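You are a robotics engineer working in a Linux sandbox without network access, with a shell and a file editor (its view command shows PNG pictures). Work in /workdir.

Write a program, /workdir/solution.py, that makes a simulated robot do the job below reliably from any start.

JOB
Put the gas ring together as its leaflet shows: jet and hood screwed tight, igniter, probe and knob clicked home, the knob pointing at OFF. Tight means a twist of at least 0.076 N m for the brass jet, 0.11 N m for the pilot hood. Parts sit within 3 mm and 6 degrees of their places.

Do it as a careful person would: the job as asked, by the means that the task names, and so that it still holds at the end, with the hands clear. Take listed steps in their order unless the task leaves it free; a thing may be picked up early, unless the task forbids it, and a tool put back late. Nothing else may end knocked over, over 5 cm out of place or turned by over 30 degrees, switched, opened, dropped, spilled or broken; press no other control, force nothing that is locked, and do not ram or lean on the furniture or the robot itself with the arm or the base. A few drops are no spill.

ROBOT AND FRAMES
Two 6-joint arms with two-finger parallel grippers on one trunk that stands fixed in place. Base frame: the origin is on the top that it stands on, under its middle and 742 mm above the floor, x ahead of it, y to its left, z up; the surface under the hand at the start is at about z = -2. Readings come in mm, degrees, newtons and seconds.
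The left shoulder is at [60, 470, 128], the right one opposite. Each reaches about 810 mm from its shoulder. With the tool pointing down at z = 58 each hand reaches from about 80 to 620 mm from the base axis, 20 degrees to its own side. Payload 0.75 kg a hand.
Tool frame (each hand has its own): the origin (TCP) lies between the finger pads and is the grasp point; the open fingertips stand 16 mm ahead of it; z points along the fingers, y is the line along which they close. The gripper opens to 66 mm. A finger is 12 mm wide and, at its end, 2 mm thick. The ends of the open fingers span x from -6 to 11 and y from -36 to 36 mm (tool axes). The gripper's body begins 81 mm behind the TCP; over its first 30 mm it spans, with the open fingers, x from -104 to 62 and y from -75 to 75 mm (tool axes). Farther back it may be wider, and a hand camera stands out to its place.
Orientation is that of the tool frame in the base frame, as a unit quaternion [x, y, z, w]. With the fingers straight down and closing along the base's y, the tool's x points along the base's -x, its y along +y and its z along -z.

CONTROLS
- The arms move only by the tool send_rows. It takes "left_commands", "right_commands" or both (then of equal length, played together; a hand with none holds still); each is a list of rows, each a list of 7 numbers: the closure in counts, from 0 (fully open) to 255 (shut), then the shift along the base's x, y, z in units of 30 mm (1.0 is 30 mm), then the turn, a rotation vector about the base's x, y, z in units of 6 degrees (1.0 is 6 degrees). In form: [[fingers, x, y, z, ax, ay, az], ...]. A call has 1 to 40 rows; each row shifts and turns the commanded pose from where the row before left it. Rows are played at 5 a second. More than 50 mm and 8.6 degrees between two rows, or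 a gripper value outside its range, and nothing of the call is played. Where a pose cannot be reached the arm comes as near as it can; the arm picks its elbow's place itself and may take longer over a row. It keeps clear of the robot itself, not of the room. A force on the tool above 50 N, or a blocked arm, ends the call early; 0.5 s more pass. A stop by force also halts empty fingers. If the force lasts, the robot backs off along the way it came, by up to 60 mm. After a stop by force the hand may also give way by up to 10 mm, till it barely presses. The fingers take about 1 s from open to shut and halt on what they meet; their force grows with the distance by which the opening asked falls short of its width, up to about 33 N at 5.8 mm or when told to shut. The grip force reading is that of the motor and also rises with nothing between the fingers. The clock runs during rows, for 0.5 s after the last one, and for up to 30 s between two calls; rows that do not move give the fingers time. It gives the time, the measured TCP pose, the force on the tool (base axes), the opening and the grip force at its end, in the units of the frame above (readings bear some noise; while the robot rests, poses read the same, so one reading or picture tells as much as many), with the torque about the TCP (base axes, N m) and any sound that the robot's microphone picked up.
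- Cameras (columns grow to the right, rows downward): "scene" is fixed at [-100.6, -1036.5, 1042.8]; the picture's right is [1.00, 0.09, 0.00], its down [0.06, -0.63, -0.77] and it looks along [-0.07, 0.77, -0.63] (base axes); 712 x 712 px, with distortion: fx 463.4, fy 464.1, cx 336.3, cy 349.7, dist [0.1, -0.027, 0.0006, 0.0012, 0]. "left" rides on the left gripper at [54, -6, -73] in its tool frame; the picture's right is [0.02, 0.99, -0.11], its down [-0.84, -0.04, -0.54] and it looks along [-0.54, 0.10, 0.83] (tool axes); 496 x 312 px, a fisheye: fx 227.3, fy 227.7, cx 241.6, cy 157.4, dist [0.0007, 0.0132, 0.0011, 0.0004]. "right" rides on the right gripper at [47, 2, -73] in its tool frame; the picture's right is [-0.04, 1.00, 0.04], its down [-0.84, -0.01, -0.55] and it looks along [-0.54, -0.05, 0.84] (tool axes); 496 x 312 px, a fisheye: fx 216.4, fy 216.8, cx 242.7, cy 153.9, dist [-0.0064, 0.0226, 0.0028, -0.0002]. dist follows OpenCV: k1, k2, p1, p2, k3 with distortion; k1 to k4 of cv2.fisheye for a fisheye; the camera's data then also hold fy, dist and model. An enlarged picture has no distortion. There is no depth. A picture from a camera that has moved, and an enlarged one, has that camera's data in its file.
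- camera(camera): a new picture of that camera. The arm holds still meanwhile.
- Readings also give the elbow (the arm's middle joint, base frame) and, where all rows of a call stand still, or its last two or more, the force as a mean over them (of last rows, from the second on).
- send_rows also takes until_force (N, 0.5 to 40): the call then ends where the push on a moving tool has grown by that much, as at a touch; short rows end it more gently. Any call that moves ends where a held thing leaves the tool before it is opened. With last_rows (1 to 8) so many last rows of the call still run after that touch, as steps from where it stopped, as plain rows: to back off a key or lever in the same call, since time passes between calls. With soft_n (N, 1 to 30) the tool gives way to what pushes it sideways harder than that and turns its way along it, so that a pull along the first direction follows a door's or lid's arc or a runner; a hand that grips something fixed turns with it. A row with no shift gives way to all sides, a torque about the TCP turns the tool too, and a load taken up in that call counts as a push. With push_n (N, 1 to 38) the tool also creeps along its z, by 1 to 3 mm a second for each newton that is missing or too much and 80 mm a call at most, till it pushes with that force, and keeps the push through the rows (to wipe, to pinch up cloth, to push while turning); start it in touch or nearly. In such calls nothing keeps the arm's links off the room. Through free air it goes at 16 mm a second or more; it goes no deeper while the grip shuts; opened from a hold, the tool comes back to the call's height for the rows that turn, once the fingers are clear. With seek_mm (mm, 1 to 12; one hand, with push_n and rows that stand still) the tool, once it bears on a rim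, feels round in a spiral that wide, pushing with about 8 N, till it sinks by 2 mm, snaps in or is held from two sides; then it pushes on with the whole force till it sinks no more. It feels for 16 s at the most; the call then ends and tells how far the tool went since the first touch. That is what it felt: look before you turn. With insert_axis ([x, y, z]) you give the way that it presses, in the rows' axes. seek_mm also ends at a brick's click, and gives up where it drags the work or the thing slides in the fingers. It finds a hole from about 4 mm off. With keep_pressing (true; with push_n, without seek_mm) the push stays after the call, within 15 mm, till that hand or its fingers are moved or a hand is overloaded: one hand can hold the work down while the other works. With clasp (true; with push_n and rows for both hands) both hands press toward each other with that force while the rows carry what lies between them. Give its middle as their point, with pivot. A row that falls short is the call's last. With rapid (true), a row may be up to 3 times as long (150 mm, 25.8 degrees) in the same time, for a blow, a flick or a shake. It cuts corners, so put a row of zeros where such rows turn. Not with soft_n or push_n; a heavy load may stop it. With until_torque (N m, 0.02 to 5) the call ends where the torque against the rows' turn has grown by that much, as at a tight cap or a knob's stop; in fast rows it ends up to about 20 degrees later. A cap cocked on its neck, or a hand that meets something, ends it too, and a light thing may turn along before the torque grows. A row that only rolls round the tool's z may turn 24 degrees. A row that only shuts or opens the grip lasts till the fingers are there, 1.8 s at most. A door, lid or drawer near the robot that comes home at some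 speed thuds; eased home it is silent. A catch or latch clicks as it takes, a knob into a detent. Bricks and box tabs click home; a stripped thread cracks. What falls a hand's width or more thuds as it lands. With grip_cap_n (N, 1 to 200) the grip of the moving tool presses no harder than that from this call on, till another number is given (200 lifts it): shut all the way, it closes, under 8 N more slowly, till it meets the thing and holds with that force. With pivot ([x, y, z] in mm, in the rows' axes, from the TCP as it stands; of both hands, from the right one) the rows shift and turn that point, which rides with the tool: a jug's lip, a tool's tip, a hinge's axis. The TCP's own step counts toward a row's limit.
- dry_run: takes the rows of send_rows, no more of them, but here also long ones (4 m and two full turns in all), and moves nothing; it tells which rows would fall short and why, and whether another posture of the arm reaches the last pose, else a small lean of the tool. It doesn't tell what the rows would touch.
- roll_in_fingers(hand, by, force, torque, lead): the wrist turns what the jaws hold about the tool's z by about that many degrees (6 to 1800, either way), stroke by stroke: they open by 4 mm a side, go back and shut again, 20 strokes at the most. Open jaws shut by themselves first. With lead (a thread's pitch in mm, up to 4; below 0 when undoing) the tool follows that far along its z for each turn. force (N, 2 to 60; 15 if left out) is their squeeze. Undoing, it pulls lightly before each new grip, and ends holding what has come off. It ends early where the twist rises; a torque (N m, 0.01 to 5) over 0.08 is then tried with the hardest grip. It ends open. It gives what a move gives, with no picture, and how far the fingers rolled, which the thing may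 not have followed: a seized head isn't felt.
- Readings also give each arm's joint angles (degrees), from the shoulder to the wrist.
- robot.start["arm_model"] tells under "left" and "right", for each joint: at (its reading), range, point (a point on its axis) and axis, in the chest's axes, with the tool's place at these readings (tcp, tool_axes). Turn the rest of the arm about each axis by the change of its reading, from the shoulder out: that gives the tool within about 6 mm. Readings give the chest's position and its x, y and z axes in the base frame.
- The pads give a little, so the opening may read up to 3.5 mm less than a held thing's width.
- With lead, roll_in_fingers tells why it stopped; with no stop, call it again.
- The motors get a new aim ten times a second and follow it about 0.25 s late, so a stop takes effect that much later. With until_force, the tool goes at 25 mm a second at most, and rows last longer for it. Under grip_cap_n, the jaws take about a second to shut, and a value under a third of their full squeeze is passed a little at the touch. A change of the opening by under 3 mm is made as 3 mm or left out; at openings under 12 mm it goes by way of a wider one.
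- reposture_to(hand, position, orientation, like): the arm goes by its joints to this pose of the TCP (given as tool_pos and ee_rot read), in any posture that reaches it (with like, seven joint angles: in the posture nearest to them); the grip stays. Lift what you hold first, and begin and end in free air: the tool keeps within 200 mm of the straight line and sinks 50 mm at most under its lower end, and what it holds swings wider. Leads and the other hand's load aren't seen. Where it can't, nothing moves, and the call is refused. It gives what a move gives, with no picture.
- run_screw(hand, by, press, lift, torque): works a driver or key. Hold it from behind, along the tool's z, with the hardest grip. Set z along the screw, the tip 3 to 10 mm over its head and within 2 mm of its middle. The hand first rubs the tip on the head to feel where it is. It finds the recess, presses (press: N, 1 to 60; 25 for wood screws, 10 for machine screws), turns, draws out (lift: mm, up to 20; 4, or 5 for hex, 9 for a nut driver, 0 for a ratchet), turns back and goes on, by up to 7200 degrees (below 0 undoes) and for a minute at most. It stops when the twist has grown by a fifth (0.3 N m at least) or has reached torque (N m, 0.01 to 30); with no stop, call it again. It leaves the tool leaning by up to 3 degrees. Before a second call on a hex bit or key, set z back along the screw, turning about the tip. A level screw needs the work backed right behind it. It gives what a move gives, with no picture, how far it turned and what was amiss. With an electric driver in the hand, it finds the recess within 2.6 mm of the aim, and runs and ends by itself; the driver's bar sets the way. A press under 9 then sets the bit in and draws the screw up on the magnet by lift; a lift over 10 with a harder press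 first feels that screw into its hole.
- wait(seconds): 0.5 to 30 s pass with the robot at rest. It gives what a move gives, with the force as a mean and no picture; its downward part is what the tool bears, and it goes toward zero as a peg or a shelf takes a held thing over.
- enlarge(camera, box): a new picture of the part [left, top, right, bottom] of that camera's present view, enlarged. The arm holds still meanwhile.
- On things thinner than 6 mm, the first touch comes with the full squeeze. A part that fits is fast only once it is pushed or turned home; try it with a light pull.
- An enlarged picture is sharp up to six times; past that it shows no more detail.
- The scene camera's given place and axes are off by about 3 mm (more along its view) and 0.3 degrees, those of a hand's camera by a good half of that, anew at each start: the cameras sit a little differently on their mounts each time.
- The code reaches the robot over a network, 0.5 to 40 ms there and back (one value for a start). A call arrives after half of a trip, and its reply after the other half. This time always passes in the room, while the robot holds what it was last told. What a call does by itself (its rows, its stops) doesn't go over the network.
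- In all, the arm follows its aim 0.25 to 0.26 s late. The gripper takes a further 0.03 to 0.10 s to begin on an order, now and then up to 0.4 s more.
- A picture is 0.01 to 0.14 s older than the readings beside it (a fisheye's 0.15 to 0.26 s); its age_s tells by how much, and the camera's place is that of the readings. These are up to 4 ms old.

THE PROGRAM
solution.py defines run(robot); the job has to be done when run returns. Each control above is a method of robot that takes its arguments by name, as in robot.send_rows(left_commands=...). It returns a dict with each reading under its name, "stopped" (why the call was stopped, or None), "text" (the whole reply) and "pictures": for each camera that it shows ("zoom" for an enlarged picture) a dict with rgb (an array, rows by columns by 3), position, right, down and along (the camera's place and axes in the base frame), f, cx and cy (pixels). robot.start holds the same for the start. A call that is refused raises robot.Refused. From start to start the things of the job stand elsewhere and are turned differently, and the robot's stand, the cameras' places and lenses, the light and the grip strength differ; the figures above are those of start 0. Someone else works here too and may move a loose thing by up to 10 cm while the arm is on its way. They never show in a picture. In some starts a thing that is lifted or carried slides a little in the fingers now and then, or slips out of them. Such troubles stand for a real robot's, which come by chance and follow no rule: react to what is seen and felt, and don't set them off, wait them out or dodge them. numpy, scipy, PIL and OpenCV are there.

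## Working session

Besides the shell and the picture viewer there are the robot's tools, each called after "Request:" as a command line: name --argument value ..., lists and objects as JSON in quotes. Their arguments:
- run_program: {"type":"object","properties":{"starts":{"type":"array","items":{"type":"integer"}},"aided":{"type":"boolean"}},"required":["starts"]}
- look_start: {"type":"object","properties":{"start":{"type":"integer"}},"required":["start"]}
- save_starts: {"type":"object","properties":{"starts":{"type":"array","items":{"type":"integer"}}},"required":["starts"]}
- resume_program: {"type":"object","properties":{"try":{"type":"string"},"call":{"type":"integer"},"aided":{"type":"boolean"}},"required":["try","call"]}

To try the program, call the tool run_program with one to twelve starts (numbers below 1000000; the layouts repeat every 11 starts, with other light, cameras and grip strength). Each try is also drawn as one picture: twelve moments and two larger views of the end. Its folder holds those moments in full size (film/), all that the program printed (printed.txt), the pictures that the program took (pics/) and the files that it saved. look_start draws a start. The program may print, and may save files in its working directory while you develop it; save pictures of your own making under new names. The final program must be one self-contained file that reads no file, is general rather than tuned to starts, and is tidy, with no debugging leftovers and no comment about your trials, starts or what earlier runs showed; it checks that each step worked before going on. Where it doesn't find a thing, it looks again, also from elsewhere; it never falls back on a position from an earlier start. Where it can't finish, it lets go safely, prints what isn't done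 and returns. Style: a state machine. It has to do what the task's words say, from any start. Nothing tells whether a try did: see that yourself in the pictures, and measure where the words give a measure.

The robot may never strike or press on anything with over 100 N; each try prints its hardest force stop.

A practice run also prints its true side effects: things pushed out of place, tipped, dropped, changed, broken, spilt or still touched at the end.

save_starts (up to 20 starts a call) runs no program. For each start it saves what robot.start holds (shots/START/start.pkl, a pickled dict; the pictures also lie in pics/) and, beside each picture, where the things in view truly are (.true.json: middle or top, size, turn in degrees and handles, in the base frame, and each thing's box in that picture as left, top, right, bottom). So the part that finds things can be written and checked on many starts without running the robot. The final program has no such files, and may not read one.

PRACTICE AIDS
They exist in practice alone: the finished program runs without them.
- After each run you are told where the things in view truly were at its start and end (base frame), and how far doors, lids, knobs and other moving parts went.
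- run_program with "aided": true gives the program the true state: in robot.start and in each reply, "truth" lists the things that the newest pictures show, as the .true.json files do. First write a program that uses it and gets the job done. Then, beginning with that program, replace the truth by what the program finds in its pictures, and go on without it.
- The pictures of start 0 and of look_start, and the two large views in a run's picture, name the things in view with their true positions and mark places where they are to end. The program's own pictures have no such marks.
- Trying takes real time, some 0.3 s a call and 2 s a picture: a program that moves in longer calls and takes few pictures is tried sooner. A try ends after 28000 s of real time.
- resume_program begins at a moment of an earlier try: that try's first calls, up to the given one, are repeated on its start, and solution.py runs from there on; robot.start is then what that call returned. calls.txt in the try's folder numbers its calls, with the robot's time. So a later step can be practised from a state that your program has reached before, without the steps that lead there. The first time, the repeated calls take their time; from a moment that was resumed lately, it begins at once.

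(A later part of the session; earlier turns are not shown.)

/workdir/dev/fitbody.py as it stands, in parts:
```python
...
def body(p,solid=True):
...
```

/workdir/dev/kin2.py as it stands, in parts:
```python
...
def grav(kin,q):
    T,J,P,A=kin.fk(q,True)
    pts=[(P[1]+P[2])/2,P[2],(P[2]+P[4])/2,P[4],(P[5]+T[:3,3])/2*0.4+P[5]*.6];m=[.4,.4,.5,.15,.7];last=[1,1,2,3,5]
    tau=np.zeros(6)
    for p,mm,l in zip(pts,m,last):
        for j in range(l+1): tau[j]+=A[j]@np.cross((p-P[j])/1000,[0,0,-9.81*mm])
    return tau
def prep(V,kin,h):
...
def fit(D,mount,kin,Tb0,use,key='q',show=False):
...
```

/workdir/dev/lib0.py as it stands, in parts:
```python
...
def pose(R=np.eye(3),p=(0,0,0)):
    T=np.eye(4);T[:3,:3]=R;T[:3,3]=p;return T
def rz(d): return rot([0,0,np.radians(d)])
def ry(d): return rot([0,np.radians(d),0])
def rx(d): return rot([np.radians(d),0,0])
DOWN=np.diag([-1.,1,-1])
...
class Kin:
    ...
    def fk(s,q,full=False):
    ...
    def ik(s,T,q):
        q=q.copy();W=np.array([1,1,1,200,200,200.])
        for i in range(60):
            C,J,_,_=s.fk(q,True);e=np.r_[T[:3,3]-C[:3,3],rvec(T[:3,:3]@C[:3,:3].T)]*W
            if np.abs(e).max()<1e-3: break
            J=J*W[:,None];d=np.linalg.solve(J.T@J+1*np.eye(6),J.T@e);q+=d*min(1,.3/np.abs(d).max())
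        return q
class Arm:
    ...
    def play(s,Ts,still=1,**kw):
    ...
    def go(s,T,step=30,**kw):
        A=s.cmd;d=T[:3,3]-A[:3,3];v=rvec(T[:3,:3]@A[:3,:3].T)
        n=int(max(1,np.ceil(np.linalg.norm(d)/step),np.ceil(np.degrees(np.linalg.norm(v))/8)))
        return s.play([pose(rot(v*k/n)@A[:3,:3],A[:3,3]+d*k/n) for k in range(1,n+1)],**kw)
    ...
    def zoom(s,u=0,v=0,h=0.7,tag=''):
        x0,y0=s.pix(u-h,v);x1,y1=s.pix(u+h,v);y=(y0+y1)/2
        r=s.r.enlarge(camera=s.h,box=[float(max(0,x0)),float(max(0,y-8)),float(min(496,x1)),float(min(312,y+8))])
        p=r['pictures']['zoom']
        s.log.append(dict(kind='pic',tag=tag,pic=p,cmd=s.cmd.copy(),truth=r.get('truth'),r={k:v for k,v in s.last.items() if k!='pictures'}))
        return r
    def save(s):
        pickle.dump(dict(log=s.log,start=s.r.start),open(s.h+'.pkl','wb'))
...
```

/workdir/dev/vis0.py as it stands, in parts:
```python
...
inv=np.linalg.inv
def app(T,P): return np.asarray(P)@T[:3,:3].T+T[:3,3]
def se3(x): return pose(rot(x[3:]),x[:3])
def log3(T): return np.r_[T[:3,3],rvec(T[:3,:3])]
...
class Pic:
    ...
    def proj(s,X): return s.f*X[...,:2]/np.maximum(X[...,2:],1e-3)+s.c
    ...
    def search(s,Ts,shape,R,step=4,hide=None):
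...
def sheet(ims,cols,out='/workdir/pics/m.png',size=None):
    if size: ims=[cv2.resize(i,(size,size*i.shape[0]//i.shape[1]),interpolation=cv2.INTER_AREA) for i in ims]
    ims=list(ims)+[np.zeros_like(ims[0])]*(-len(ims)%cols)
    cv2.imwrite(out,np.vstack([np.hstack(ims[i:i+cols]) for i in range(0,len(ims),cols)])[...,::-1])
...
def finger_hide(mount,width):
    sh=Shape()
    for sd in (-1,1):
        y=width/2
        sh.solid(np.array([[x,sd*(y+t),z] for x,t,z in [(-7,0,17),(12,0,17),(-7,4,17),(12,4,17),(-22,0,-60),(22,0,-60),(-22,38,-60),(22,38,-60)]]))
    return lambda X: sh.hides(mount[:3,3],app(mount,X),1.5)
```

Request:
run_program --starts '[0,4]' --aided true

```text
start 0: the program ran to its end; ended at 306 s after 222 calls; force stops 0; side effects: none; picture: runs/006_start0/film.png
truly, at the start (base frame, mm): gas ring body middle [250.0, 175.0, 25.0], turned -174.0 degrees; air collar middle [467.0, 501.0, 17.0], turned -120.0 degrees; burner dish middle [293.0, 440.0, 10.0], turned 9.0 degrees; burner cross middle [438.0, 374.0, 20.0], turned -86.0 degrees; burner head middle [425.0, 232.0, 7.0], turned 129.0 degrees; burner head middle [564.0, 435.0, 7.0], turned 26.0 degrees; burner head middle [127.0, -34.0, 7.0], turned -96.0 degrees; burner head middle [445.0, 92.0, 7.0], turned -91.0 degrees; pan support middle [343.0, -123.0, 49.0], turned -74.0 degrees; pan support middle [388.0, -110.0, 49.0], turned -74.0 degrees; pan support middle [433.0, -97.0, 49.0], turned -74.0 degrees; pan support middle [477.0, -84.0, 49.0], turned -74.0 degrees; brass jet middle [214.0, -37.0, 6.0], turned 117.0 degrees; pilot hood middle [456.0, 181.0, 5.0], turned -119.0 degrees; spark igniter middle [401.0, -210.0, 33.0], turned -13.0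 degrees; flame probe middle [464.0, -195.0, 33.0], turned -4.0 degrees
truly, at the end (base frame, mm): gas ring body middle [250.0, 175.0, 25.0], turned -174.0 degrees; air collar middle [467.0, 501.0, 17.0], turned -120.0 degrees; burner dish middle [293.0, 440.0, 10.0], turned 9.0 degrees; burner cross middle [438.0, 374.0, 20.0], turned -86.0 degrees; burner head middle [425.0, 232.0, 7.0], turned 129.0 degrees; burner head middle [564.0, 435.0, 7.0], turned 26.0 degrees; burner head middle [127.0, -34.0, 7.0], turned -96.0 degrees; burner head middle [445.0, 92.0, 7.0], turned -91.0 degrees; pan support middle [343.0, -123.0, 49.0], turned -74.0 degrees; pan support middle [388.0, -110.0, 49.0], turned -74.0 degrees; pan support middle [433.0, -97.0, 49.0], turned -74.0 degrees; pan support middle [477.0, -84.0, 49.0], turned -74.0 degrees; brass jet middle [214.0, -37.0, 6.0], turned 117.0 degrees; pilot hood middle [456.0, 181.0, 5.0], turned -119.0 degrees; spark igniter middle [401.0, -210.0, 33.0], turned -13.0 degrees; flame probe middle [464.0, -195.0, 33.0], turned -4.0 degrees

start 4: the program ran to its end; ended at 308 s after 222 calls; force stops 0; side effects: none; picture: runs/006_start4/film.png
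truly, at the start (base frame, mm): gas ring body middle [224.0, 129.0, 22.0], turned 169.0 degrees; air collar middle [520.0, 469.0, 14.0], turned -158.0 degrees; burner dish middle [256.0, 448.0, 6.0], turned 19.0 degrees; burner cross middle [426.0, 399.0, 17.0], turned -88.0 degrees; burner head middle [161.0, -172.0, 4.0], turned -19.0 degrees; burner head middle [438.0, 230.0, 4.0], turned -98.0 degrees; burner head middle [455.0, 162.0, 4.0], turned -74.0 degrees; burner head middle [466.0, 64.0, 4.0], turned -97.0 degrees; pan support middle [270.0, -82.0, 47.0], turned -93.0 degrees; pan support middle [318.0, -85.0, 47.0], turned -93.0 degrees; pan support middle [366.0, -87.0, 47.0], turned -93.0 degrees; pan support middle [415.0, -89.0, 47.0], turned -93.0 degrees; brass jet middle [166.0, -84.0, 2.0], turned -79.0 degrees; pilot hood middle [451.0, 304.0, 2.0], turned -42.0 degrees; spark igniter middle [300.0, -169.0, 32.0], turned -93.0 degrees; flame probe middle [368.0, -196.0, 30.0], turned 70.0 degrees
truly, at the end (base frame, mm): gas ring body middle [224.0, 129.0, 22.0], turned 169.0 degrees; air collar middle [520.0, 469.0, 14.0], turned -158.0 degrees; burner dish middle [256.0, 448.0, 6.0], turned 19.0 degrees; burner cross middle [426.0, 399.0, 17.0], turned -88.0 degrees; burner head middle [161.0, -172.0, 4.0], turned -19.0 degrees; burner head middle [438.0, 230.0, 4.0], turned -98.0 degrees; burner head middle [455.0, 162.0, 4.0], turned -74.0 degrees; burner head middle [466.0, 64.0, 4.0], turned -97.0 degrees; pan support middle [270.0, -82.0, 47.0], turned -93.0 degrees; pan support middle [318.0, -85.0, 47.0], turned -93.0 degrees; pan support middle [366.0, -87.0, 47.0], turned -93.0 degrees; pan support middle [415.0, -89.0, 47.0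], turned -93.0 degrees; brass jet middle [166.0, -84.0, 2.0], turned -79.0 degrees; pilot hood middle [451.0, 304.0, 2.0], turned -42.0 degrees; spark igniter middle [300.0, -169.0, 32.0], turned -93.0 degrees; flame probe middle [368.0, -196.0, 30.0], turned 70.0 degrees
```

```bash
ls /workdir/runs
```

```text
002_start0
003_start0
004_start0
005_start0
005_start17
005_start4
006_start0
006_start4
```

```bash
cd /workdir/dev && cat > id1.py <<'EOF'
from kin2 import *
import sys
for run in ('006_start0','006_start4'):
  for h in ('left','right'):
    d=pickle.load(open(f'/workdir/runs/{run}/{h}.pkl','rb'));kin=Kin(d['start']['arm_model'][h])
    rows=[]
    for e in d['log']:
        if 'tag' not in e: continue
        r=e['r'];q=np.radians(np.array(r[h+'_joint angles'])[J6]);qc=kin.ik(e['cmd'],q)
        J=kin.fk(q,True)[1];tau=J.T@np.r_[np.array(r[h+'_ft_force'])/1000,r[h+'_ft_torque']]
        rows.append((e['tag'],np.degrees(q),np.degrees(qc-q),tau,grav(kin,q),q))
    print(run,h)
    if run=='006_start0' and h=='left':
        for t in rows[:29:2]: print(t[1],t[2],t[3])
    E=np.array([t[2] for t in rows]);Tau=np.array([t[3] for t in rows]);G=np.array([t[4] for t in rows])
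    for j in range(6):
        A=np.c_[np.radians(E[:,j]),G[:,j],np.ones(len(E))];x=np.linalg.lstsq(A,Tau[:,j],rcond=None)[0]
        pm=[t for t in rows if t[0][0]=='pm'];a=np.array([t[2][j] for t in pm]).reshape(-1,2);s=np.array([t[0][2][j] for t in pm])[::2];g=np.array([t[4][j] for t in pm])[::2]
        db=(a[:,0]-a[:,1])/2*s;mid=a.mean(1)
        B=np.c_[np.ones(len(g)),abs(g)];y=np.linalg.lstsq(B,db,rcond=None)[0];B2=np.c_[np.ones(len(g)),g];z=np.linalg.lstsq(B2,mid,rcond=None)[0]
        print(j,'tau~',x,'res %.3f'%(A@x-Tau[:,j]).std(),'| db %.2f+-%.2f'%(db.mean(),db.std()),y,'%.2f'%(B@y-db).std(),'| mid %.2f+-%.2f'%(mid.mean(),mid.std()),z,'%.2f'%(B2@z-mid).std())
EOF
python3 id1.py
```

```text
006_start0 left
[52.6  3.7 98.9  0.  79.4 12.8] [ 0.22 -1.83  0.01  0.01 -0.15 -0.03] [ 0.04 -0.44 -3.47 -0.   -1.93  0.  ]
[ 54.7   3.9 100.9   1.8  81.2  14.6] [-0.13 -0.28 -0.24 -0.04 -0.2  -0.08] [ 0.17  0.06  1.02  0.06  0.71 -0.03]
[ 54.3   3.9 100.8   1.4  80.9  14.2] [-0.23 -0.78 -0.64 -0.14 -0.4  -0.18] [-0.02  1.    2.37  0.02  1.14  0.03]
[ 53.7   3.9 100.6   0.8  80.   13.8] [-0.13 -1.28 -0.94 -0.04  0.   -0.28] [0.08 1.14 1.21 0.12 0.38 0.03]
[ 53.2   3.9 100.2   0.2  79.6  13.1] [-0.13 -1.78 -1.04  0.06 -0.1  -0.08] [0.18 1.32 1.41 0.17 0.43 0.01]
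[52.5  3.5 99.7  0.  79.2 12.4] [ 0.07 -1.88 -1.04 -0.24 -0.2   0.12] [0.45 1.48 1.27 0.3  0.2  0.03]
[52.2  2.9 98.9 -0.7 78.8 12.3] [-0.13 -1.78 -0.74 -0.04 -0.3  -0.28] [-0.17  1.76  1.3  -0.02  0.04  0.02]
[51.6  2.6 98.4 -1.1 78.3 11.7] [-0.03 -1.98 -0.74 -0.14 -0.3  -0.18] [-0.28  1.52  1.34 -0.06  0.26  0.05]
[51.9  2.5 98.4 -0.9 78.2 11.9] [ 0.17 -1.38 -0.24  0.16  0.3   0.12] [-0.21 -0.39 -2.02 -0.24 -1.12 -0.06]
[52.3  2.5 98.5 -0.3 78.6 12.2] [ 0.27 -0.88  0.16  0.06  0.4   0.32] [-0.35 -0.86 -2.06 -0.25 -1.15 -0.02]
[52.8  2.5 99.2  0.3 79.2 12.6] [ 0.27 -0.38 -0.04 -0.04  0.3   0.42] [-0.2  -0.9  -1.47 -0.13 -0.7  -0.  ]
[53.5  2.7 99.7  0.6 79.8 13.7] [ 0.07 -0.08 -0.04  0.16  0.2  -0.18] [-0.02 -0.98 -0.81 -0.   -0.17 -0.03]
[ 53.8   3.3 100.1   1.2  80.2  13.9] [ 0.27 -0.18  0.06  0.06  0.3   0.12] [ 0.06 -1.3  -1.63 -0.06 -0.56 -0.05]
[ 54.5   3.8 100.5   1.5  80.6  14.4] [ 0.07 -0.18  0.16  0.26  0.4   0.12] [-0.22 -1.23 -1.33 -0.18 -0.37 -0.06]
[ 10.6 -11.  122.6   0.1  70.  -29.3] [-0.1  -1.5   0.19 -0.13 -0.26 -0.24] [-0.02 -0.26 -2.78  0.06 -1.45  0.04]
0 tau~ [-24.04   0.     0.04] res 0.287 | db 0.22+-0.16 [0.22 0.  ] 0.16 | mid 0.14+-0.19 [0.14 0.  ] 0.19
1 tau~ [-19.61   0.02  -0.07] res 1.036 | db 0.92+-0.18 [0.37 0.12] 0.14 | mid -0.78+-0.18 [-0.4  -0.08] 0.16
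2 tau~ [-162.85   -2.29    5.49] res 1.419 | db 0.54+-0.22 [ 1.68 -0.35] 0.21 | mid -0.87+-0.20 [-1.73  0.26] 0.20
3 tau~ [-11.72  -0.71  -0.  ] res 0.161 | db 0.20+-0.13 [0.17 3.87] 0.13 | mid -0.06+-0.13 [-0.06 -0.36] 0.13
4 tau~ [ 6.05 -1.15 -0.03] res 1.215 | db 0.34+-0.15 [0.34 0.  ] 0.15 | mid 0.25+-0.20 [ 0.27 -0.3 ] 0.19
5 tau~ [ -1.86 140.97   0.  ] res 0.039 | db 0.20+-0.23 [    0.23 -1485.01] 0.22 | mid 0.09+-0.25 [   0.08 2714.34] 0.23
006_start0 right
0 tau~ [-17.51   0.    -0.03] res 0.223 | db 0.19+-0.10 [0.19 0.  ] 0.10 | mid -0.18+-0.17 [-0.18  0.  ] 0.17
1 tau~ [-17.74   0.1   -0.61] res 0.901 | db 0.92+-0.24 [0.79 0.03] 0.24 | mid -1.22+-0.34 [-1.16 -0.01] 0.34
2 tau~ [-110.     -1.53    4.69] res 1.684 | db 0.40+-0.27 [-1.58  0.61] 0.24 | mid -0.12+-0.43 [-1.62  0.46] 0.42
3 tau~ [-19.21   2.25   0.03] res 0.130 | db 0.20+-0.07 [ 0.13 16.92] 0.05 | mid 0.09+-0.11 [ 0.08 15.14] 0.08
4 tau~ [-5.12 -1.82  0.06] res 1.281 | db 0.22+-0.14 [ 0.28 -0.34] 0.13 | mid -0.02+-0.22 [-0.02 -0.07] 0.21
5 tau~ [  -2.44 -106.04   -0.01] res 0.030 | db 0.22+-0.14 [    0.28 -3042.71] 0.14 | mid -0.14+-0.17 [   -0.13 -2264.57] 0.16
006_start4 left
0 tau~ [-41.06   0.     0.01] res 0.216 | db 0.21+-0.08 [0.21 0.  ] 0.08 | mid 0.11+-0.11 [0.11 0.  ] 0.11
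1 tau~ [-28.51   0.03  -0.26] res 0.840 | db 0.97+-0.11 [0.67 0.07] 0.08 | mid -0.74+-0.14 [-0.31 -0.1 ] 0.11
2 tau~ [-133.3    -2.44    6.14] res 1.297 | db 0.40+-0.10 [ 0.41 -0.  ] 0.10 | mid -0.99+-0.22 [-2.24  0.38] 0.21
3 tau~ [-20.31  -1.23  -0.03] res 0.152 | db 0.17+-0.08 [0.16 0.53] 0.08 | mid -0.07+-0.12 [-0.07  0.7 ] 0.12
4 tau~ [ 6.91 -0.86 -0.1 ] res 1.091 | db 0.33+-0.09 [0.26 0.33] 0.09 | mid 0.31+-0.18 [ 0.35 -0.46] 0.15
5 tau~ [ -1.86 114.17  -0.  ] res 0.034 | db 0.18+-0.12 [    0.23 -2032.04] 0.11 | mid 0.07+-0.20 [   0.07 1207.76] 0.20
006_start4 right
0 tau~ [-24.74   0.    -0.07] res 0.259 | db 0.22+-0.05 [0.22 0.  ] 0.05 | mid -0.16+-0.16 [-0.16  0.  ] 0.16
1 tau~ [-21.4    0.12  -0.76] res 0.860 | db 0.98+-0.20 [ 1.16 -0.04] 0.19 | mid -1.27+-0.33 [-0.98 -0.06] 0.32
2 tau~ [-159.04   -1.42    4.21] res 1.406 | db 0.39+-0.13 [-0.37  0.23] 0.12 | mid -0.06+-0.30 [ 0.79 -0.26] 0.30
3 tau~ [-11.19   1.08   0.01] res 0.159 | db 0.19+-0.08 [ 0.12 18.17] 0.07 | mid 0.10+-0.15 [ 0.06 18.49] 0.13
4 tau~ [ 2.72 -1.61  0.03] res 1.301 | db 0.24+-0.10 [0.2  0.22] 0.10 | mid -0.07+-0.16 [-0.07  0.15] 0.16
5 tau~ [  -1.59 1801.56   -0.01] res 0.030 | db 0.26+-0.10 [   0.25 3328.78] 0.10 | mid -0.12+-0.18 [  -0.12 3080.66] 0.17
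```

```bash
cd /workdir/dev && cat > id2.py <<'EOF'
from kin2 import *
import sys
for run in ('006_start0','006_start4'):
  for h in ('left','right'):
    d=pickle.load(open(f'/workdir/runs/{run}/{h}.pkl','rb'));kin=Kin(d['start']['arm_model'][h])
    rows=[]
    for e in d['log']:
        if 'tag' not in e: continue
        r=e['r'];q=np.radians(np.array(r[h+'_joint angles'])[J6]);qc=kin.ik(e['cmd'],q)
        Tt=pose(Rot.from_quat(r[h+'_ee_rot']).as_matrix(),r[h+'_tool_pos'])
        rows.append(dict(tag=e['tag'],q=q,qc=qc,T=Tt,cmd=e['cmd'],F=np.array(r[h+'_ft_force']),M=np.array(r[h+'_ft_torque']),J=kin.fk(q,True)[1],g=grav(kin,q),t=r['time']))
    print(run,h,'fk-read',np.std([(kin.fk(r['q'])-r['T'])[:3,3] for r in rows],0))
    if run=='006_start4' and h=='left':
        for r in rows[29:58]: print(r['t'],np.degrees(r['qc']-r['q']),(r['cmd']-r['T'])[:3,3].round(1),r['F'],r['M'])
    A=[];b=[]
    for r in rows:
        if r['tag'][0]!='pm': continue
        Ji=np.degrees(inv(r['J']));R=r['T'][:3,:3]
        A.append(np.c_[Ji[:,:3],Ji[:,3:]@R/57.3,np.diag(r['g']),np.diag(r['tag'][2]),np.diag(r['tag'][2]*abs(r['g']))[:,1]]);b.append(np.degrees(r['qc']-r['q']))
    A=np.vstack(A);b=np.hstack(b);x=np.linalg.solve(A.T@A+1e-2*np.eye(A.shape[1]),A.T@b)
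    print(' off',x[:6],'g',x[6:12],'db',x[12:],'res',(A@x-b).reshape(-1,6).std(0))
EOF
python3 id2.py
```

```text
006_start0 left fk-read [0.23 0.2  0.26]
 off [ 0.36 -0.89  1.41 -0.09 -0.11  0.06] g [ 0.   -0.19 -0.14  1.94 -0.16  0.  ] db [0.22 0.36 0.55 0.19 0.34 0.2  0.12] res [0.23 0.24 0.31 0.16 0.21 0.31]
006_start0 right fk-read [0.21 0.21 0.27]
 off [ 1.   -0.36 -0.29 -0.1   0.1   0.06] g [ 0.   -0.29  0.02  0.91 -0.03  0.  ] db [0.19 0.75 0.4  0.2  0.22 0.22 0.03] res [0.21 0.45 0.45 0.12 0.26 0.22]
006_start4 left fk-read [0.2  0.2  0.24]
27.4 [0.09 0.22 0.18 0.18 0.24 0.15] [-2.2 -0.7 -1.8] [ 0.  -0.7  3.2] [-0.02 -0.25 -0.05]
28.1 [-0.16 -0.13 -0.17 -0.17 -0.01 -0.1 ] [1.6 0.7 1.4] [-2.9 -0.5  1.4] [-0.04 -0.16  0.04]
28.8 [-0.01 -0.38 -0.42 -0.22 -0.26 -0.05] [3.6 0.1 4. ] [-0.6 -0.8  0.5] [0.01 0.2  0.02]
29.5 [-0.16 -0.63 -0.67 -0.17 -0.41 -0.2 ] [5.1 0.3 5.8] [-4.1  0.5 -1.9] [0.02 0.27 0.03]
30.2 [-0.01 -0.98 -0.52 -0.32 -0.46 -0.15] [5.  0.2 6.5] [-2.7 -0.4 -1.9] [0.01 0.28 0.03]
31.0 [-0.16 -1.23 -0.47  0.03 -0.51  0.  ] [ 5.  -0.2  7.8] [-1.9  0.  -4. ] [0.01 0.27 0.02]
31.7 [-0.01 -1.48 -0.62 -0.22 -0.36  0.15] [ 5.1 -0.1  9.5] [ 0.7 -1.2 -3.6] [-0.01  0.26  0.03]
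32.5 [-0.26 -1.53 -0.57 -0.07 -0.51 -0.1 ] [ 5.4  0.5 10.1] [ 0.7 -0.7 -4.1] [ 0.02  0.28 -0.01]
33.2 [-0.21 -1.68 -0.62 -0.02 -0.46 -0.15] [ 4.9  0.2 11.1] [ 0.6 -1.6 -3.5] [ 0.01  0.25 -0.03]
33.9 [-0.16 -1.53 -0.77 -0.17 -0.31 -0.1 ] [ 5.   0.3 10.8] [ 0.8 -0.4 -4.5] [0.   0.22 0.03]
34.6 [-0.01 -1.48 -0.82 -0.22 -0.16 -0.05] [ 4.6  0.2 11.3] [ 0.9  0.  -4.2] [0.01 0.3  0.03]
35.4 [-0.16 -1.73 -0.57 -0.17 -0.31 -0.2 ] [ 4.   0.6 11.1] [ 0.4 -1.4 -5.1] [-0.07  0.05  0.06]
36.1 [-0.31 -1.68 -0.62 -0.02 -0.36 -0.45] [ 4.1  0.6 11.3] [ 2.3 -0.8 -4.1] [-0.04  0.24  0.02]
36.8 [-0.16 -1.43 -0.77 -0.07 -0.11 -0.4 ] [ 4.2  0.3 11. ] [ 1.3 -0.8 -3.5] [-0.01  0.26  0.04]
37.5 [ 0.09 -1.18 -0.52  0.18  0.14 -0.15] [ 1.7 -1.4  8.1] [ 1.4  0.5 -3.2] [ 0.01 -0.11 -0.06]
38.4 [ 0.14 -0.93 -0.27  0.13  0.19  0.1 ] [ 0.4 -1.2  5.7] [ 2.4  0.9 -1.8] [ 0.04 -0.17 -0.06]
39.1 [ 0.09 -0.58 -0.12  0.38  0.44  0.15] [-1.4 -1.1  3.4] [ 3.8 -0.2  1.5] [ 0.01 -0.19 -0.03]
39.8 [ 0.24 -0.33 -0.07  0.03  0.39  0.3 ] [-1.  -1.1  2. ] [1.5 0.2 1.3] [-0.01 -0.26 -0.02]
40.5 [ 0.29 -0.08  0.08 -0.02  0.14  0.45] [-1.2 -1.2  0.1] [2.5 0.5 2.2] [ 0.   -0.31 -0.04]
41.2 [0.24 0.07 0.03 0.13 0.29 0.  ] [-1.5 -1.2 -0.4] [-0.6  0.4  2.7] [ 0.08 -0.14 -0.03]
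41.9 [ 0.09  0.12  0.08  0.28  0.24 -0.15] [-1.2 -1.  -0.5] [1.  0.6 2.2] [-0.02 -0.23  0.  ]
42.7 [ 0.04  0.17 -0.17  0.33  0.39  0.  ] [-0.7 -1.3 -0.3] [-1.   0.9  1.6] [ 0.01 -0.23 -0.07]
43.4 [-0.01  0.12 -0.02  0.28  0.34  0.05] [-1.  -1.1 -0.5] [-0.5  0.7  1.9] [ 0.   -0.25 -0.02]
44.1 [0.04 0.07 0.03 0.23 0.29 0.2 ] [-1.5 -0.7 -0.5] [ 0.2 -0.1  2. ] [ 0.01 -0.27 -0.04]
44.8 [-0.11  0.12  0.08  0.28  0.24 -0.35] [-1.3  0.  -0.7] [-0.2 -0.5  2. ] [-0.01 -0.25 -0.01]
45.5 [ 0.04  0.07  0.03  0.23  0.19 -0.2 ] [-0.9 -0.7 -0.1] [-0.4  1.3  2. ] [ 0.01 -0.22 -0.03]
46.2 [ 0.09  0.22 -0.02  0.18  0.34 -0.05] [-1.  -0.8 -0.4] [0.2 1.4 1.6] [ 0.01 -0.27 -0.08]
70.9 [ 0.3  -0.95 -1.16  0.15 -0.33 -0.16] [ 0.7 -3.4 14.3] [ 0.4  1.1 -2.8] [0.21 0.16 0.02]
72.4 [ 0.1  -1.35 -0.96 -0.45 -0.43  0.44] [ 1.8 -0.5 15.2] [ 0.3 -1.1 -2.9] [0.14 0.26 0.  ]
 off [ 0.01 -0.48  1.65 -0.1  -0.02  0.04] g [ 0.   -0.17 -0.19  1.06 -0.4   0.  ] db [0.21 0.64 0.41 0.16 0.33 0.18 0.07] res [0.14 0.15 0.25 0.14 0.16 0.24]
006_start4 right fk-read [0.22 0.22 0.26]
 off [ 0.2  -0.77  0.34 -0.1  -0.03  0.05] g [ 0.   -0.25 -0.03  1.18  0.05 -0.  ] db [ 0.22  1.09  0.39  0.19  0.24  0.26 -0.03] res [0.16 0.41 0.31 0.16 0.19 0.21]
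```

```bash
cd /workdir
cat > solution.py <<'EOF'
import sys; sys.path.insert(0,'/workdir/dev')
from lib0 import *
def look(a,p,yaw,tilt,dist,h,tag,side=0,safe=150):
    R=rz(yaw)@ry(tilt)@rx(side)@DOWN
    Rc=R@a.mount[:3,:3]
    c=np.array(p)-Rc[:,2]*dist
    T=pose(Rc,c)@np.linalg.inv(a.mount)
    q=a.kin.ik(T,a.q())
    if np.abs(a.kin.fk(q)-T).max()>1 or q[2]<np.radians(25): print('skip',tag,yaw,tilt);return
    z=max(safe,T[2,3])
    U=a.cmd.copy();U[2,3]=max(z,U[2,3]);a.go(U,still=0)
    U=T.copy();U[2,3]=z;a.go(U,still=0)
    a.go(T,still=2)
    return a.zoom(0,0,h,tag)
def run(robot):
    L=Arm(robot,'left');R=Arm(robot,'right')
    R.go(pose(DOWN,(290,-300,260)))
    B=(265,177,30)
    for yaw,tilt,dist,side in [(0,30,300,0),(-45,-15,240,0),(-90,25,260,10),(-180,10,240,0),(-135,20,260,0),(-45,10,240,20),(-45,10,240,-20),(45,0,240,0),(90,10,240,0),(0,-30,300,0),(-70,-25,330,0),(-20,0,130,0)]:
        look(L,B,yaw,tilt,dist,0.65,'body',side)
    look(L,(205,170,30),-90,0,135,1.1,'finger')
    for g in (60,120,160,200,230,255,0):
        L.g=g;L.play([L.cmd],still=2);L.zoom(0,0,1.1,'finger');L.zoom(0,0,.45,'finger');print(g,L.last['left_width'],L.last['left_finger_force'],L.last['time'])
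    for name,p,h in [('head',(425,232,7),.2),('hood',(456,181,5),.2),('cross',(438,374,25),.45),('collar',(467,501,17),.25),('dish',(293,440,10),.7)]:
        for yaw,tilt in ((-40,0),(0,-25),(30,25),(-50,-25)):
            look(L,p,yaw,tilt,200 if tilt<0 else 170,h,name)
    for yaw,tilt in ((-45,0),(-20,-20),(-60,-20),(-45,15)):
        look(L,(492,42,10),yaw,tilt,190,.22,'knob')
    look(L,(438,374,25),-50,-40,260,.3,'cross')
    L.go(pose(DOWN,L.cmd[:3,3]+[0,0,100]),step=15)
    L.go(pose(DOWN,(300,480,250)))
    for yaw,tilt,dist,side in [(90,-15,300,0),(70,-25,350,0),(110,-20,330,0),(50,-20,330,0),(90,-30,420,0),(90,-5,330,0),(90,-25,250,0),(130,-15,380,-15),(40,-15,380,20)]:
        look(R,B,yaw,tilt,dist,0.5,'body',side,170)
    for name,p,h in [('jet',(214,-37,6),.2),('support',(343,-123,55),.4),('igniter',(401,-210,33),.25),('probe',(464,-195,33),.25)]:
        for yaw,tilt in ((90,0),(50,-25),(10,0),(20,-35),(60,30)):
            look(R,p,yaw,tilt,200,h,name,0,170)
    look(R,(410,-150,10),40,20,300,.6,'rack')
    R.go(pose(rz(90)@ry(-45)@DOWN,(300,-150,300)))
    for i,(roll) in enumerate((0,90,180)):
        L.g=0 if i<2 else 200
        L.go(pose(rz(roll-90)@DOWN,(300,130,190)),still=2);R.zoom(0,0,.6,'gripper');L.zoom(0,0,.6,'none')
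    L.save();R.save()
EOF
```

```text
(no output)
```

Request:
run_program --starts '[0]' --aided true

```text
start 0: the program ran to its end; ended at 318 s after 298 calls; force stops 0; side effects: none; picture: runs/007_start0/film.png
truly, at the start (base frame, mm): gas ring body middle [250.0, 175.0, 25.0], turned -174.0 degrees; air collar middle [467.0, 501.0, 17.0], turned -120.0 degrees; burner dish middle [293.0, 440.0, 10.0], turned 9.0 degrees; burner cross middle [438.0, 374.0, 20.0], turned -86.0 degrees; burner head middle [425.0, 232.0, 7.0], turned 129.0 degrees; burner head middle [564.0, 435.0, 7.0], turned 26.0 degrees; burner head middle [127.0, -34.0, 7.0], turned -96.0 degrees; burner head middle [445.0, 92.0, 7.0], turned -91.0 degrees; pan support middle [343.0, -123.0, 49.0], turned -74.0 degrees; pan support middle [388.0, -110.0, 49.0], turned -74.0 degrees; pan support middle [433.0, -97.0, 49.0], turned -74.0 degrees; pan support middle [477.0, -84.0, 49.0], turned -74.0 degrees; brass jet middle [214.0, -37.0, 6.0], turned 117.0 degrees; pilot hood middle [456.0, 181.0, 5.0], turned -119.0 degrees; spark igniter middle [401.0, -210.0, 33.0], turned -13.0 degrees; flame probe middle [464.0, -195.0, 33.0], turned -4.0 degrees
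truly, at the end (base frame, mm): gas ring body middle [250.0, 175.0, 25.0], turned -174.0 degrees; air collar middle [467.0, 501.0, 17.0], turned -120.0 degrees; burner dish middle [293.0, 440.0, 10.0], turned 9.0 degrees; burner cross middle [438.0, 374.0, 20.0], turned -86.0 degrees; burner head middle [425.0, 232.0, 7.0], turned 129.0 degrees; burner head middle [127.0, -34.0, 7.0], turned -96.0 degrees; burner head middle [445.0, 92.0, 7.0], turned -91.0 degrees; pan support middle [343.0, -123.0, 49.0], turned -74.0 degrees; pan support middle [388.0, -110.0, 49.0], turned -74.0 degrees; pan support middle [433.0, -97.0, 49.0], turned -74.0 degrees; pan support middle [477.0, -84.0, 49.0], turned -74.0 degrees; brass jet middle [214.0, -37.0, 6.0], turned 117.0 degrees; pilot hood middle [456.0, 181.0, 5.0], turned -119.0 degrees; spark igniter middle [401.0, -210.0, 33.0], turned -13.0 degrees; flame probe middle [464.0, -195.0, 33.0], turned -4.0 degrees; gas knob middle [494.0, 41.0, 9.0], turned -114.0 degrees
60 49.9 0.0 58.2
120 34.9 0.0 59.5
160 25.1 0.0 60.9
200 13.9 0.1 62.2
230 6.0 0.0 63.6
255 0.0 25.9 64.9
0 66.0 0.1 66.8
skip knob -45 15
skip probe 60 30
```

```bash
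cd /workdir/dev && cat > cal7.py <<'EOF'
from kin2 import *
from fitbody import body
bpar=pickle.load(open('/workdir/dev/body.pkl','rb'))[0]
def load(run,Tb):
    out={}
    for h in ('left','right'):
        d=pickle.load(open(f'/workdir/runs/{run}/{h}.pkl','rb'));kin=Kin(d['start']['arm_model'][h]);sh=body(bpar);V=[]
        for e in d['log']:
            if e['kind']!='pic': continue
            pic=e['P']=Pic(e['pic']);Tt=pose(Rot.from_quat(e['r'][h+'_ee_rot']).as_matrix(),e['r'][h+'_tool_pos']);mount=inv(Tt)@pic.T
            e['mount']=mount;e['w']=e['r'][h+'_width']
            if e['tag']!='body': continue
            hide=finger_hide(mount,66);T0=inv(pic.T)@Tb
            sc,T=pic.search([pose(rz(a),(0,0,z))@T0 for a in (-4,-2,0,2,4) for z in (-10,0,10)],sh,70,4,hide)
            T,s2,m=pic.fit(T0,sh,np.diag([20,20,20,.2,.2,.2])**2,12,hide,T);V.append((e,T))
        D,mount=prep(V,kin,h)
        cam=lambda x,q:kin.fk(q+np.radians(x[:6]))@mount@se3(np.r_[x[6:9],np.radians(x[9:12])])
        def res(x):
            B=Tb@pose(rz(x[15]),x[12:15])
            return np.r_[np.ravel([log3(inv(B)@cam(x,d['qr'])@d['T'])*[1,1,1,170,170,170] for d in D]),x[:6]*.1,x[6:9]*.2,x[9:12]*1.5,x[12:]*(.5 if h=='left' else 100)]
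        r=least_squares(res,np.zeros(16));x=r.x;print(h,x,r.fun[:-16].reshape(-1,6).std(0));Tb=Tb@pose(rz(x[15]),x[12:15])
        for e in d['log']:
            if e['kind']!='pic': continue
            q=kin.ik(e['P'].T@inv(mount),np.radians(np.array(e['r'][h+'_joint angles'])[J6]))
            out.setdefault(e['tag'],[]).append(dict(p=e['pic'],cam=cam(x,q),tool=kin.fk(q+np.radians(x[:6])),w=e['w']))
    return out
if __name__=='__main__':
    o=load('007_start0',pose(rz(-174),(250,175,-2))@pose(p=(-32.6,-7.5,0)))
    pickle.dump(o,open('v7.pkl','wb'))
    g=lambda v:(255*(v['p']['rgb']/255)**.55).astype(np.uint8)
    sheet([g(v) for v in o['gripper']+[o['finger'][i] for i in (0,5,11)]+[o['cross'][-1],o['knob'][1],o['support'][3]]],3,size=440)
EOF
python3 cal7.py
```

```text
left [ 0.19 -0.21  0.02  0.79 -0.91 -1.94  1.42  3.36 -1.08 -0.08 -0.13 -0.1  -1.05  1.68  0.68  0.03] [0.28 0.45 0.27 0.23 0.38 0.12]
right [-0.84 -0.38  0.39  3.07 -1.23 -1.18  1.26 -1.15 -5.35 -0.33 -0.09 -0.08 -0.   -0.    0.    0.  ] [0.58 0.34 0.96 0.41 0.29 0.17]
```

View /workdir/pics/m.png

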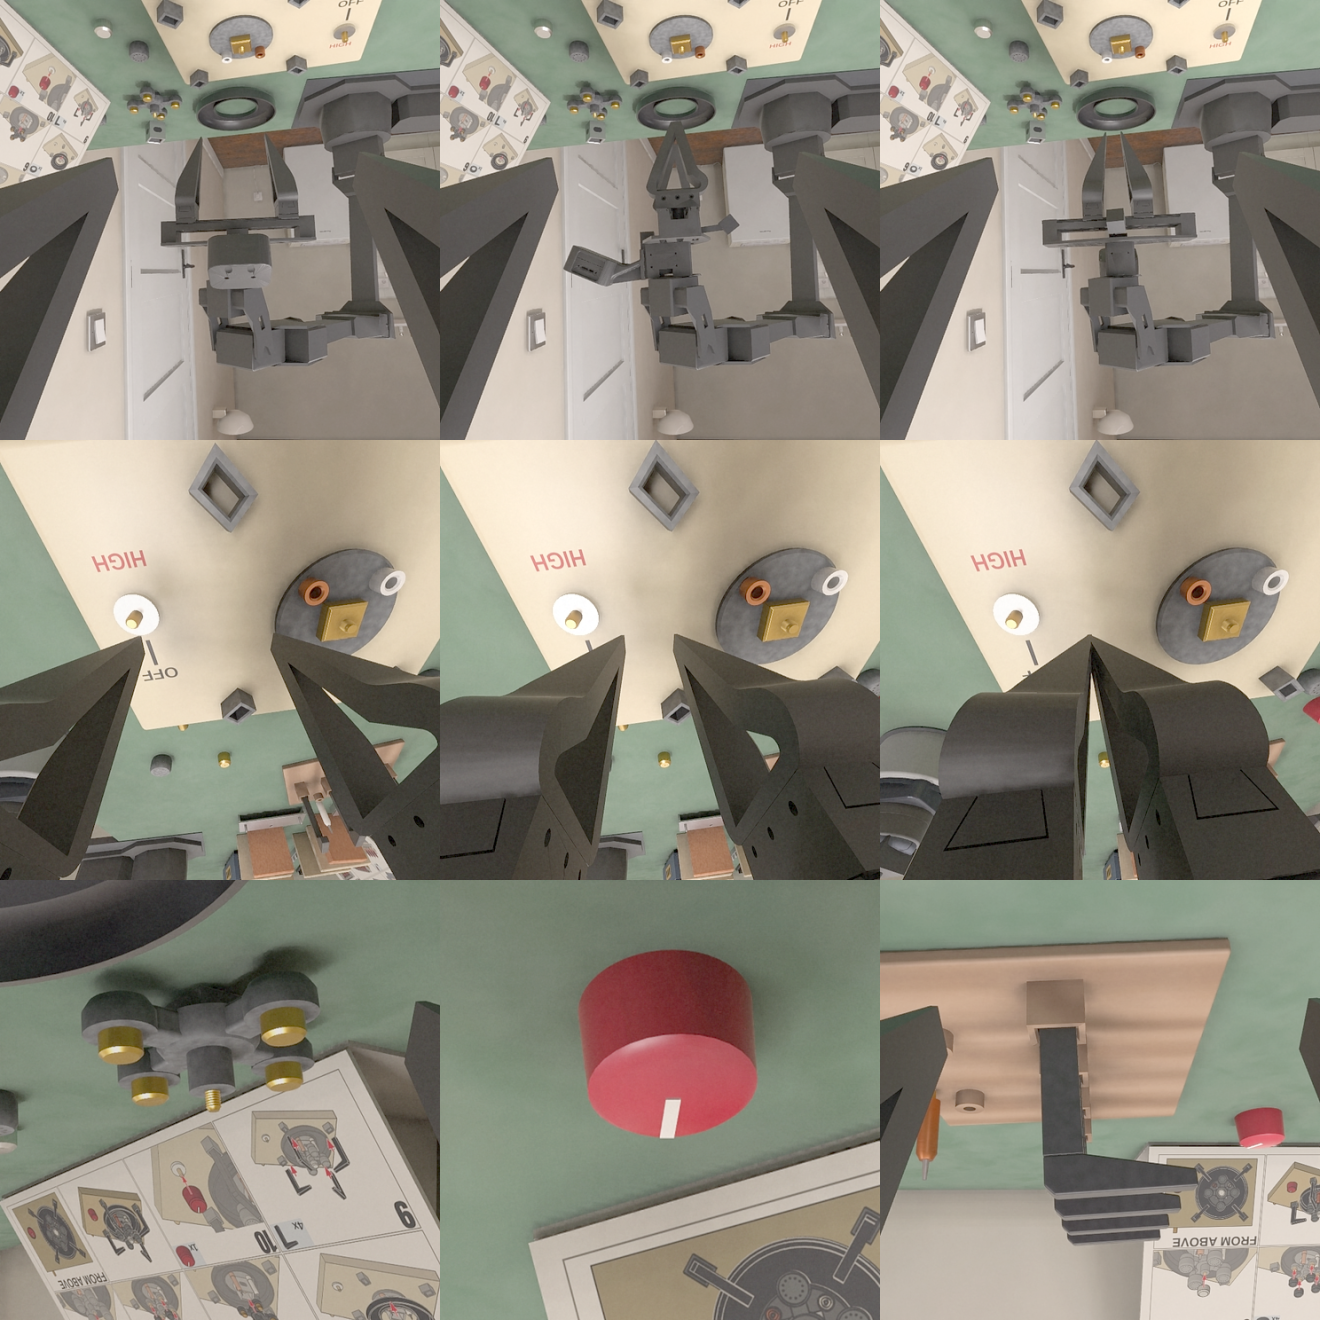

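```bash
cd /workdir/dev && cat > ortho.py <<'EOF'
from vis0 import *
def ortho(v,O,U,V,u0,u1,v0,v1,size=440,grid=10):
    k=size/max(u1-u0,v1-v0);pic=Pic(v['p'])
    a,b=np.meshgrid(u0+np.arange(size)/k,v1-np.arange(size)/k)
    X=np.array(O)+a[...,None]*np.array(U)+b[...,None]*np.array(V)
    m=pic.proj(app(inv(v['cam']),X)).astype(np.float32)
    im=cv2.remap((255*(pic.rgb/255)**.5).astype(np.uint8),m[...,0],m[...,1],cv2.INTER_CUBIC)
    for x in np.arange(np.ceil(u0/grid)*grid,u0+size/k,grid):
        for y in np.arange(np.floor(v1/grid)*grid,v1-size/k,-grid):
            cv2.circle(im,(int(round((x-u0)*k)),int(round((v1-y)*k))),1,(0,255,255) if x and y else (255,0,0),-1)
            if x==0: cv2.putText(im,'%d'%y,(0,int((v1-y)*k)+3),0,.33,(255,255,0))
        cv2.putText(im,'%d'%x,(int((x-u0)*k)-8,size-3),0,.33,(255,255,0))
    return im
def side(v,O,*a,**k):
    d=v['cam'][:3,3]-O;U=np.cross([0,0,1],d);return ortho(v,O,U/np.linalg.norm(U),[0,0,1],*a,**k)
if __name__=='__main__':
    o=pickle.load(open('v7.pkl','rb'));ims=[]
    T=o['none'][1]['tool'];sg=np.sign((inv(T)@o['gripper'][1]['cam'])[1,3])
    ims.append(ortho(o['gripper'][1],T[:3,3]+sg*T[:3,1]*0,T[:3,0],-T[:3,2],-130,130,-30,230,grid=20))
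    ims.append(ortho(o['gripper'][1],T[:3,3]+sg*T[:3,1]*36,T[:3,0],-T[:3,2],-60,60,-25,95))
    T=o['none'][2]['tool'];ims.append(ortho(o['gripper'][2],T[:3,3],T[:3,1],-T[:3,2],-85,85,-30,140))
    ims.append(ortho(o['support'][3],(343,-123,6),rz(-74)[:,0],[0,0,1],-50,50,-5,95))
    ims.append(side(o['igniter'][3],np.array((401,-210,6.)),-32,32,-5,59,grid=5))
    ims.append(side(o['cross'][-1],np.array((438,374,-2.)),-55,55,-30,80))
    sheet(ims,3)
EOF
python3 ortho.py
```

```text
(no output)
```

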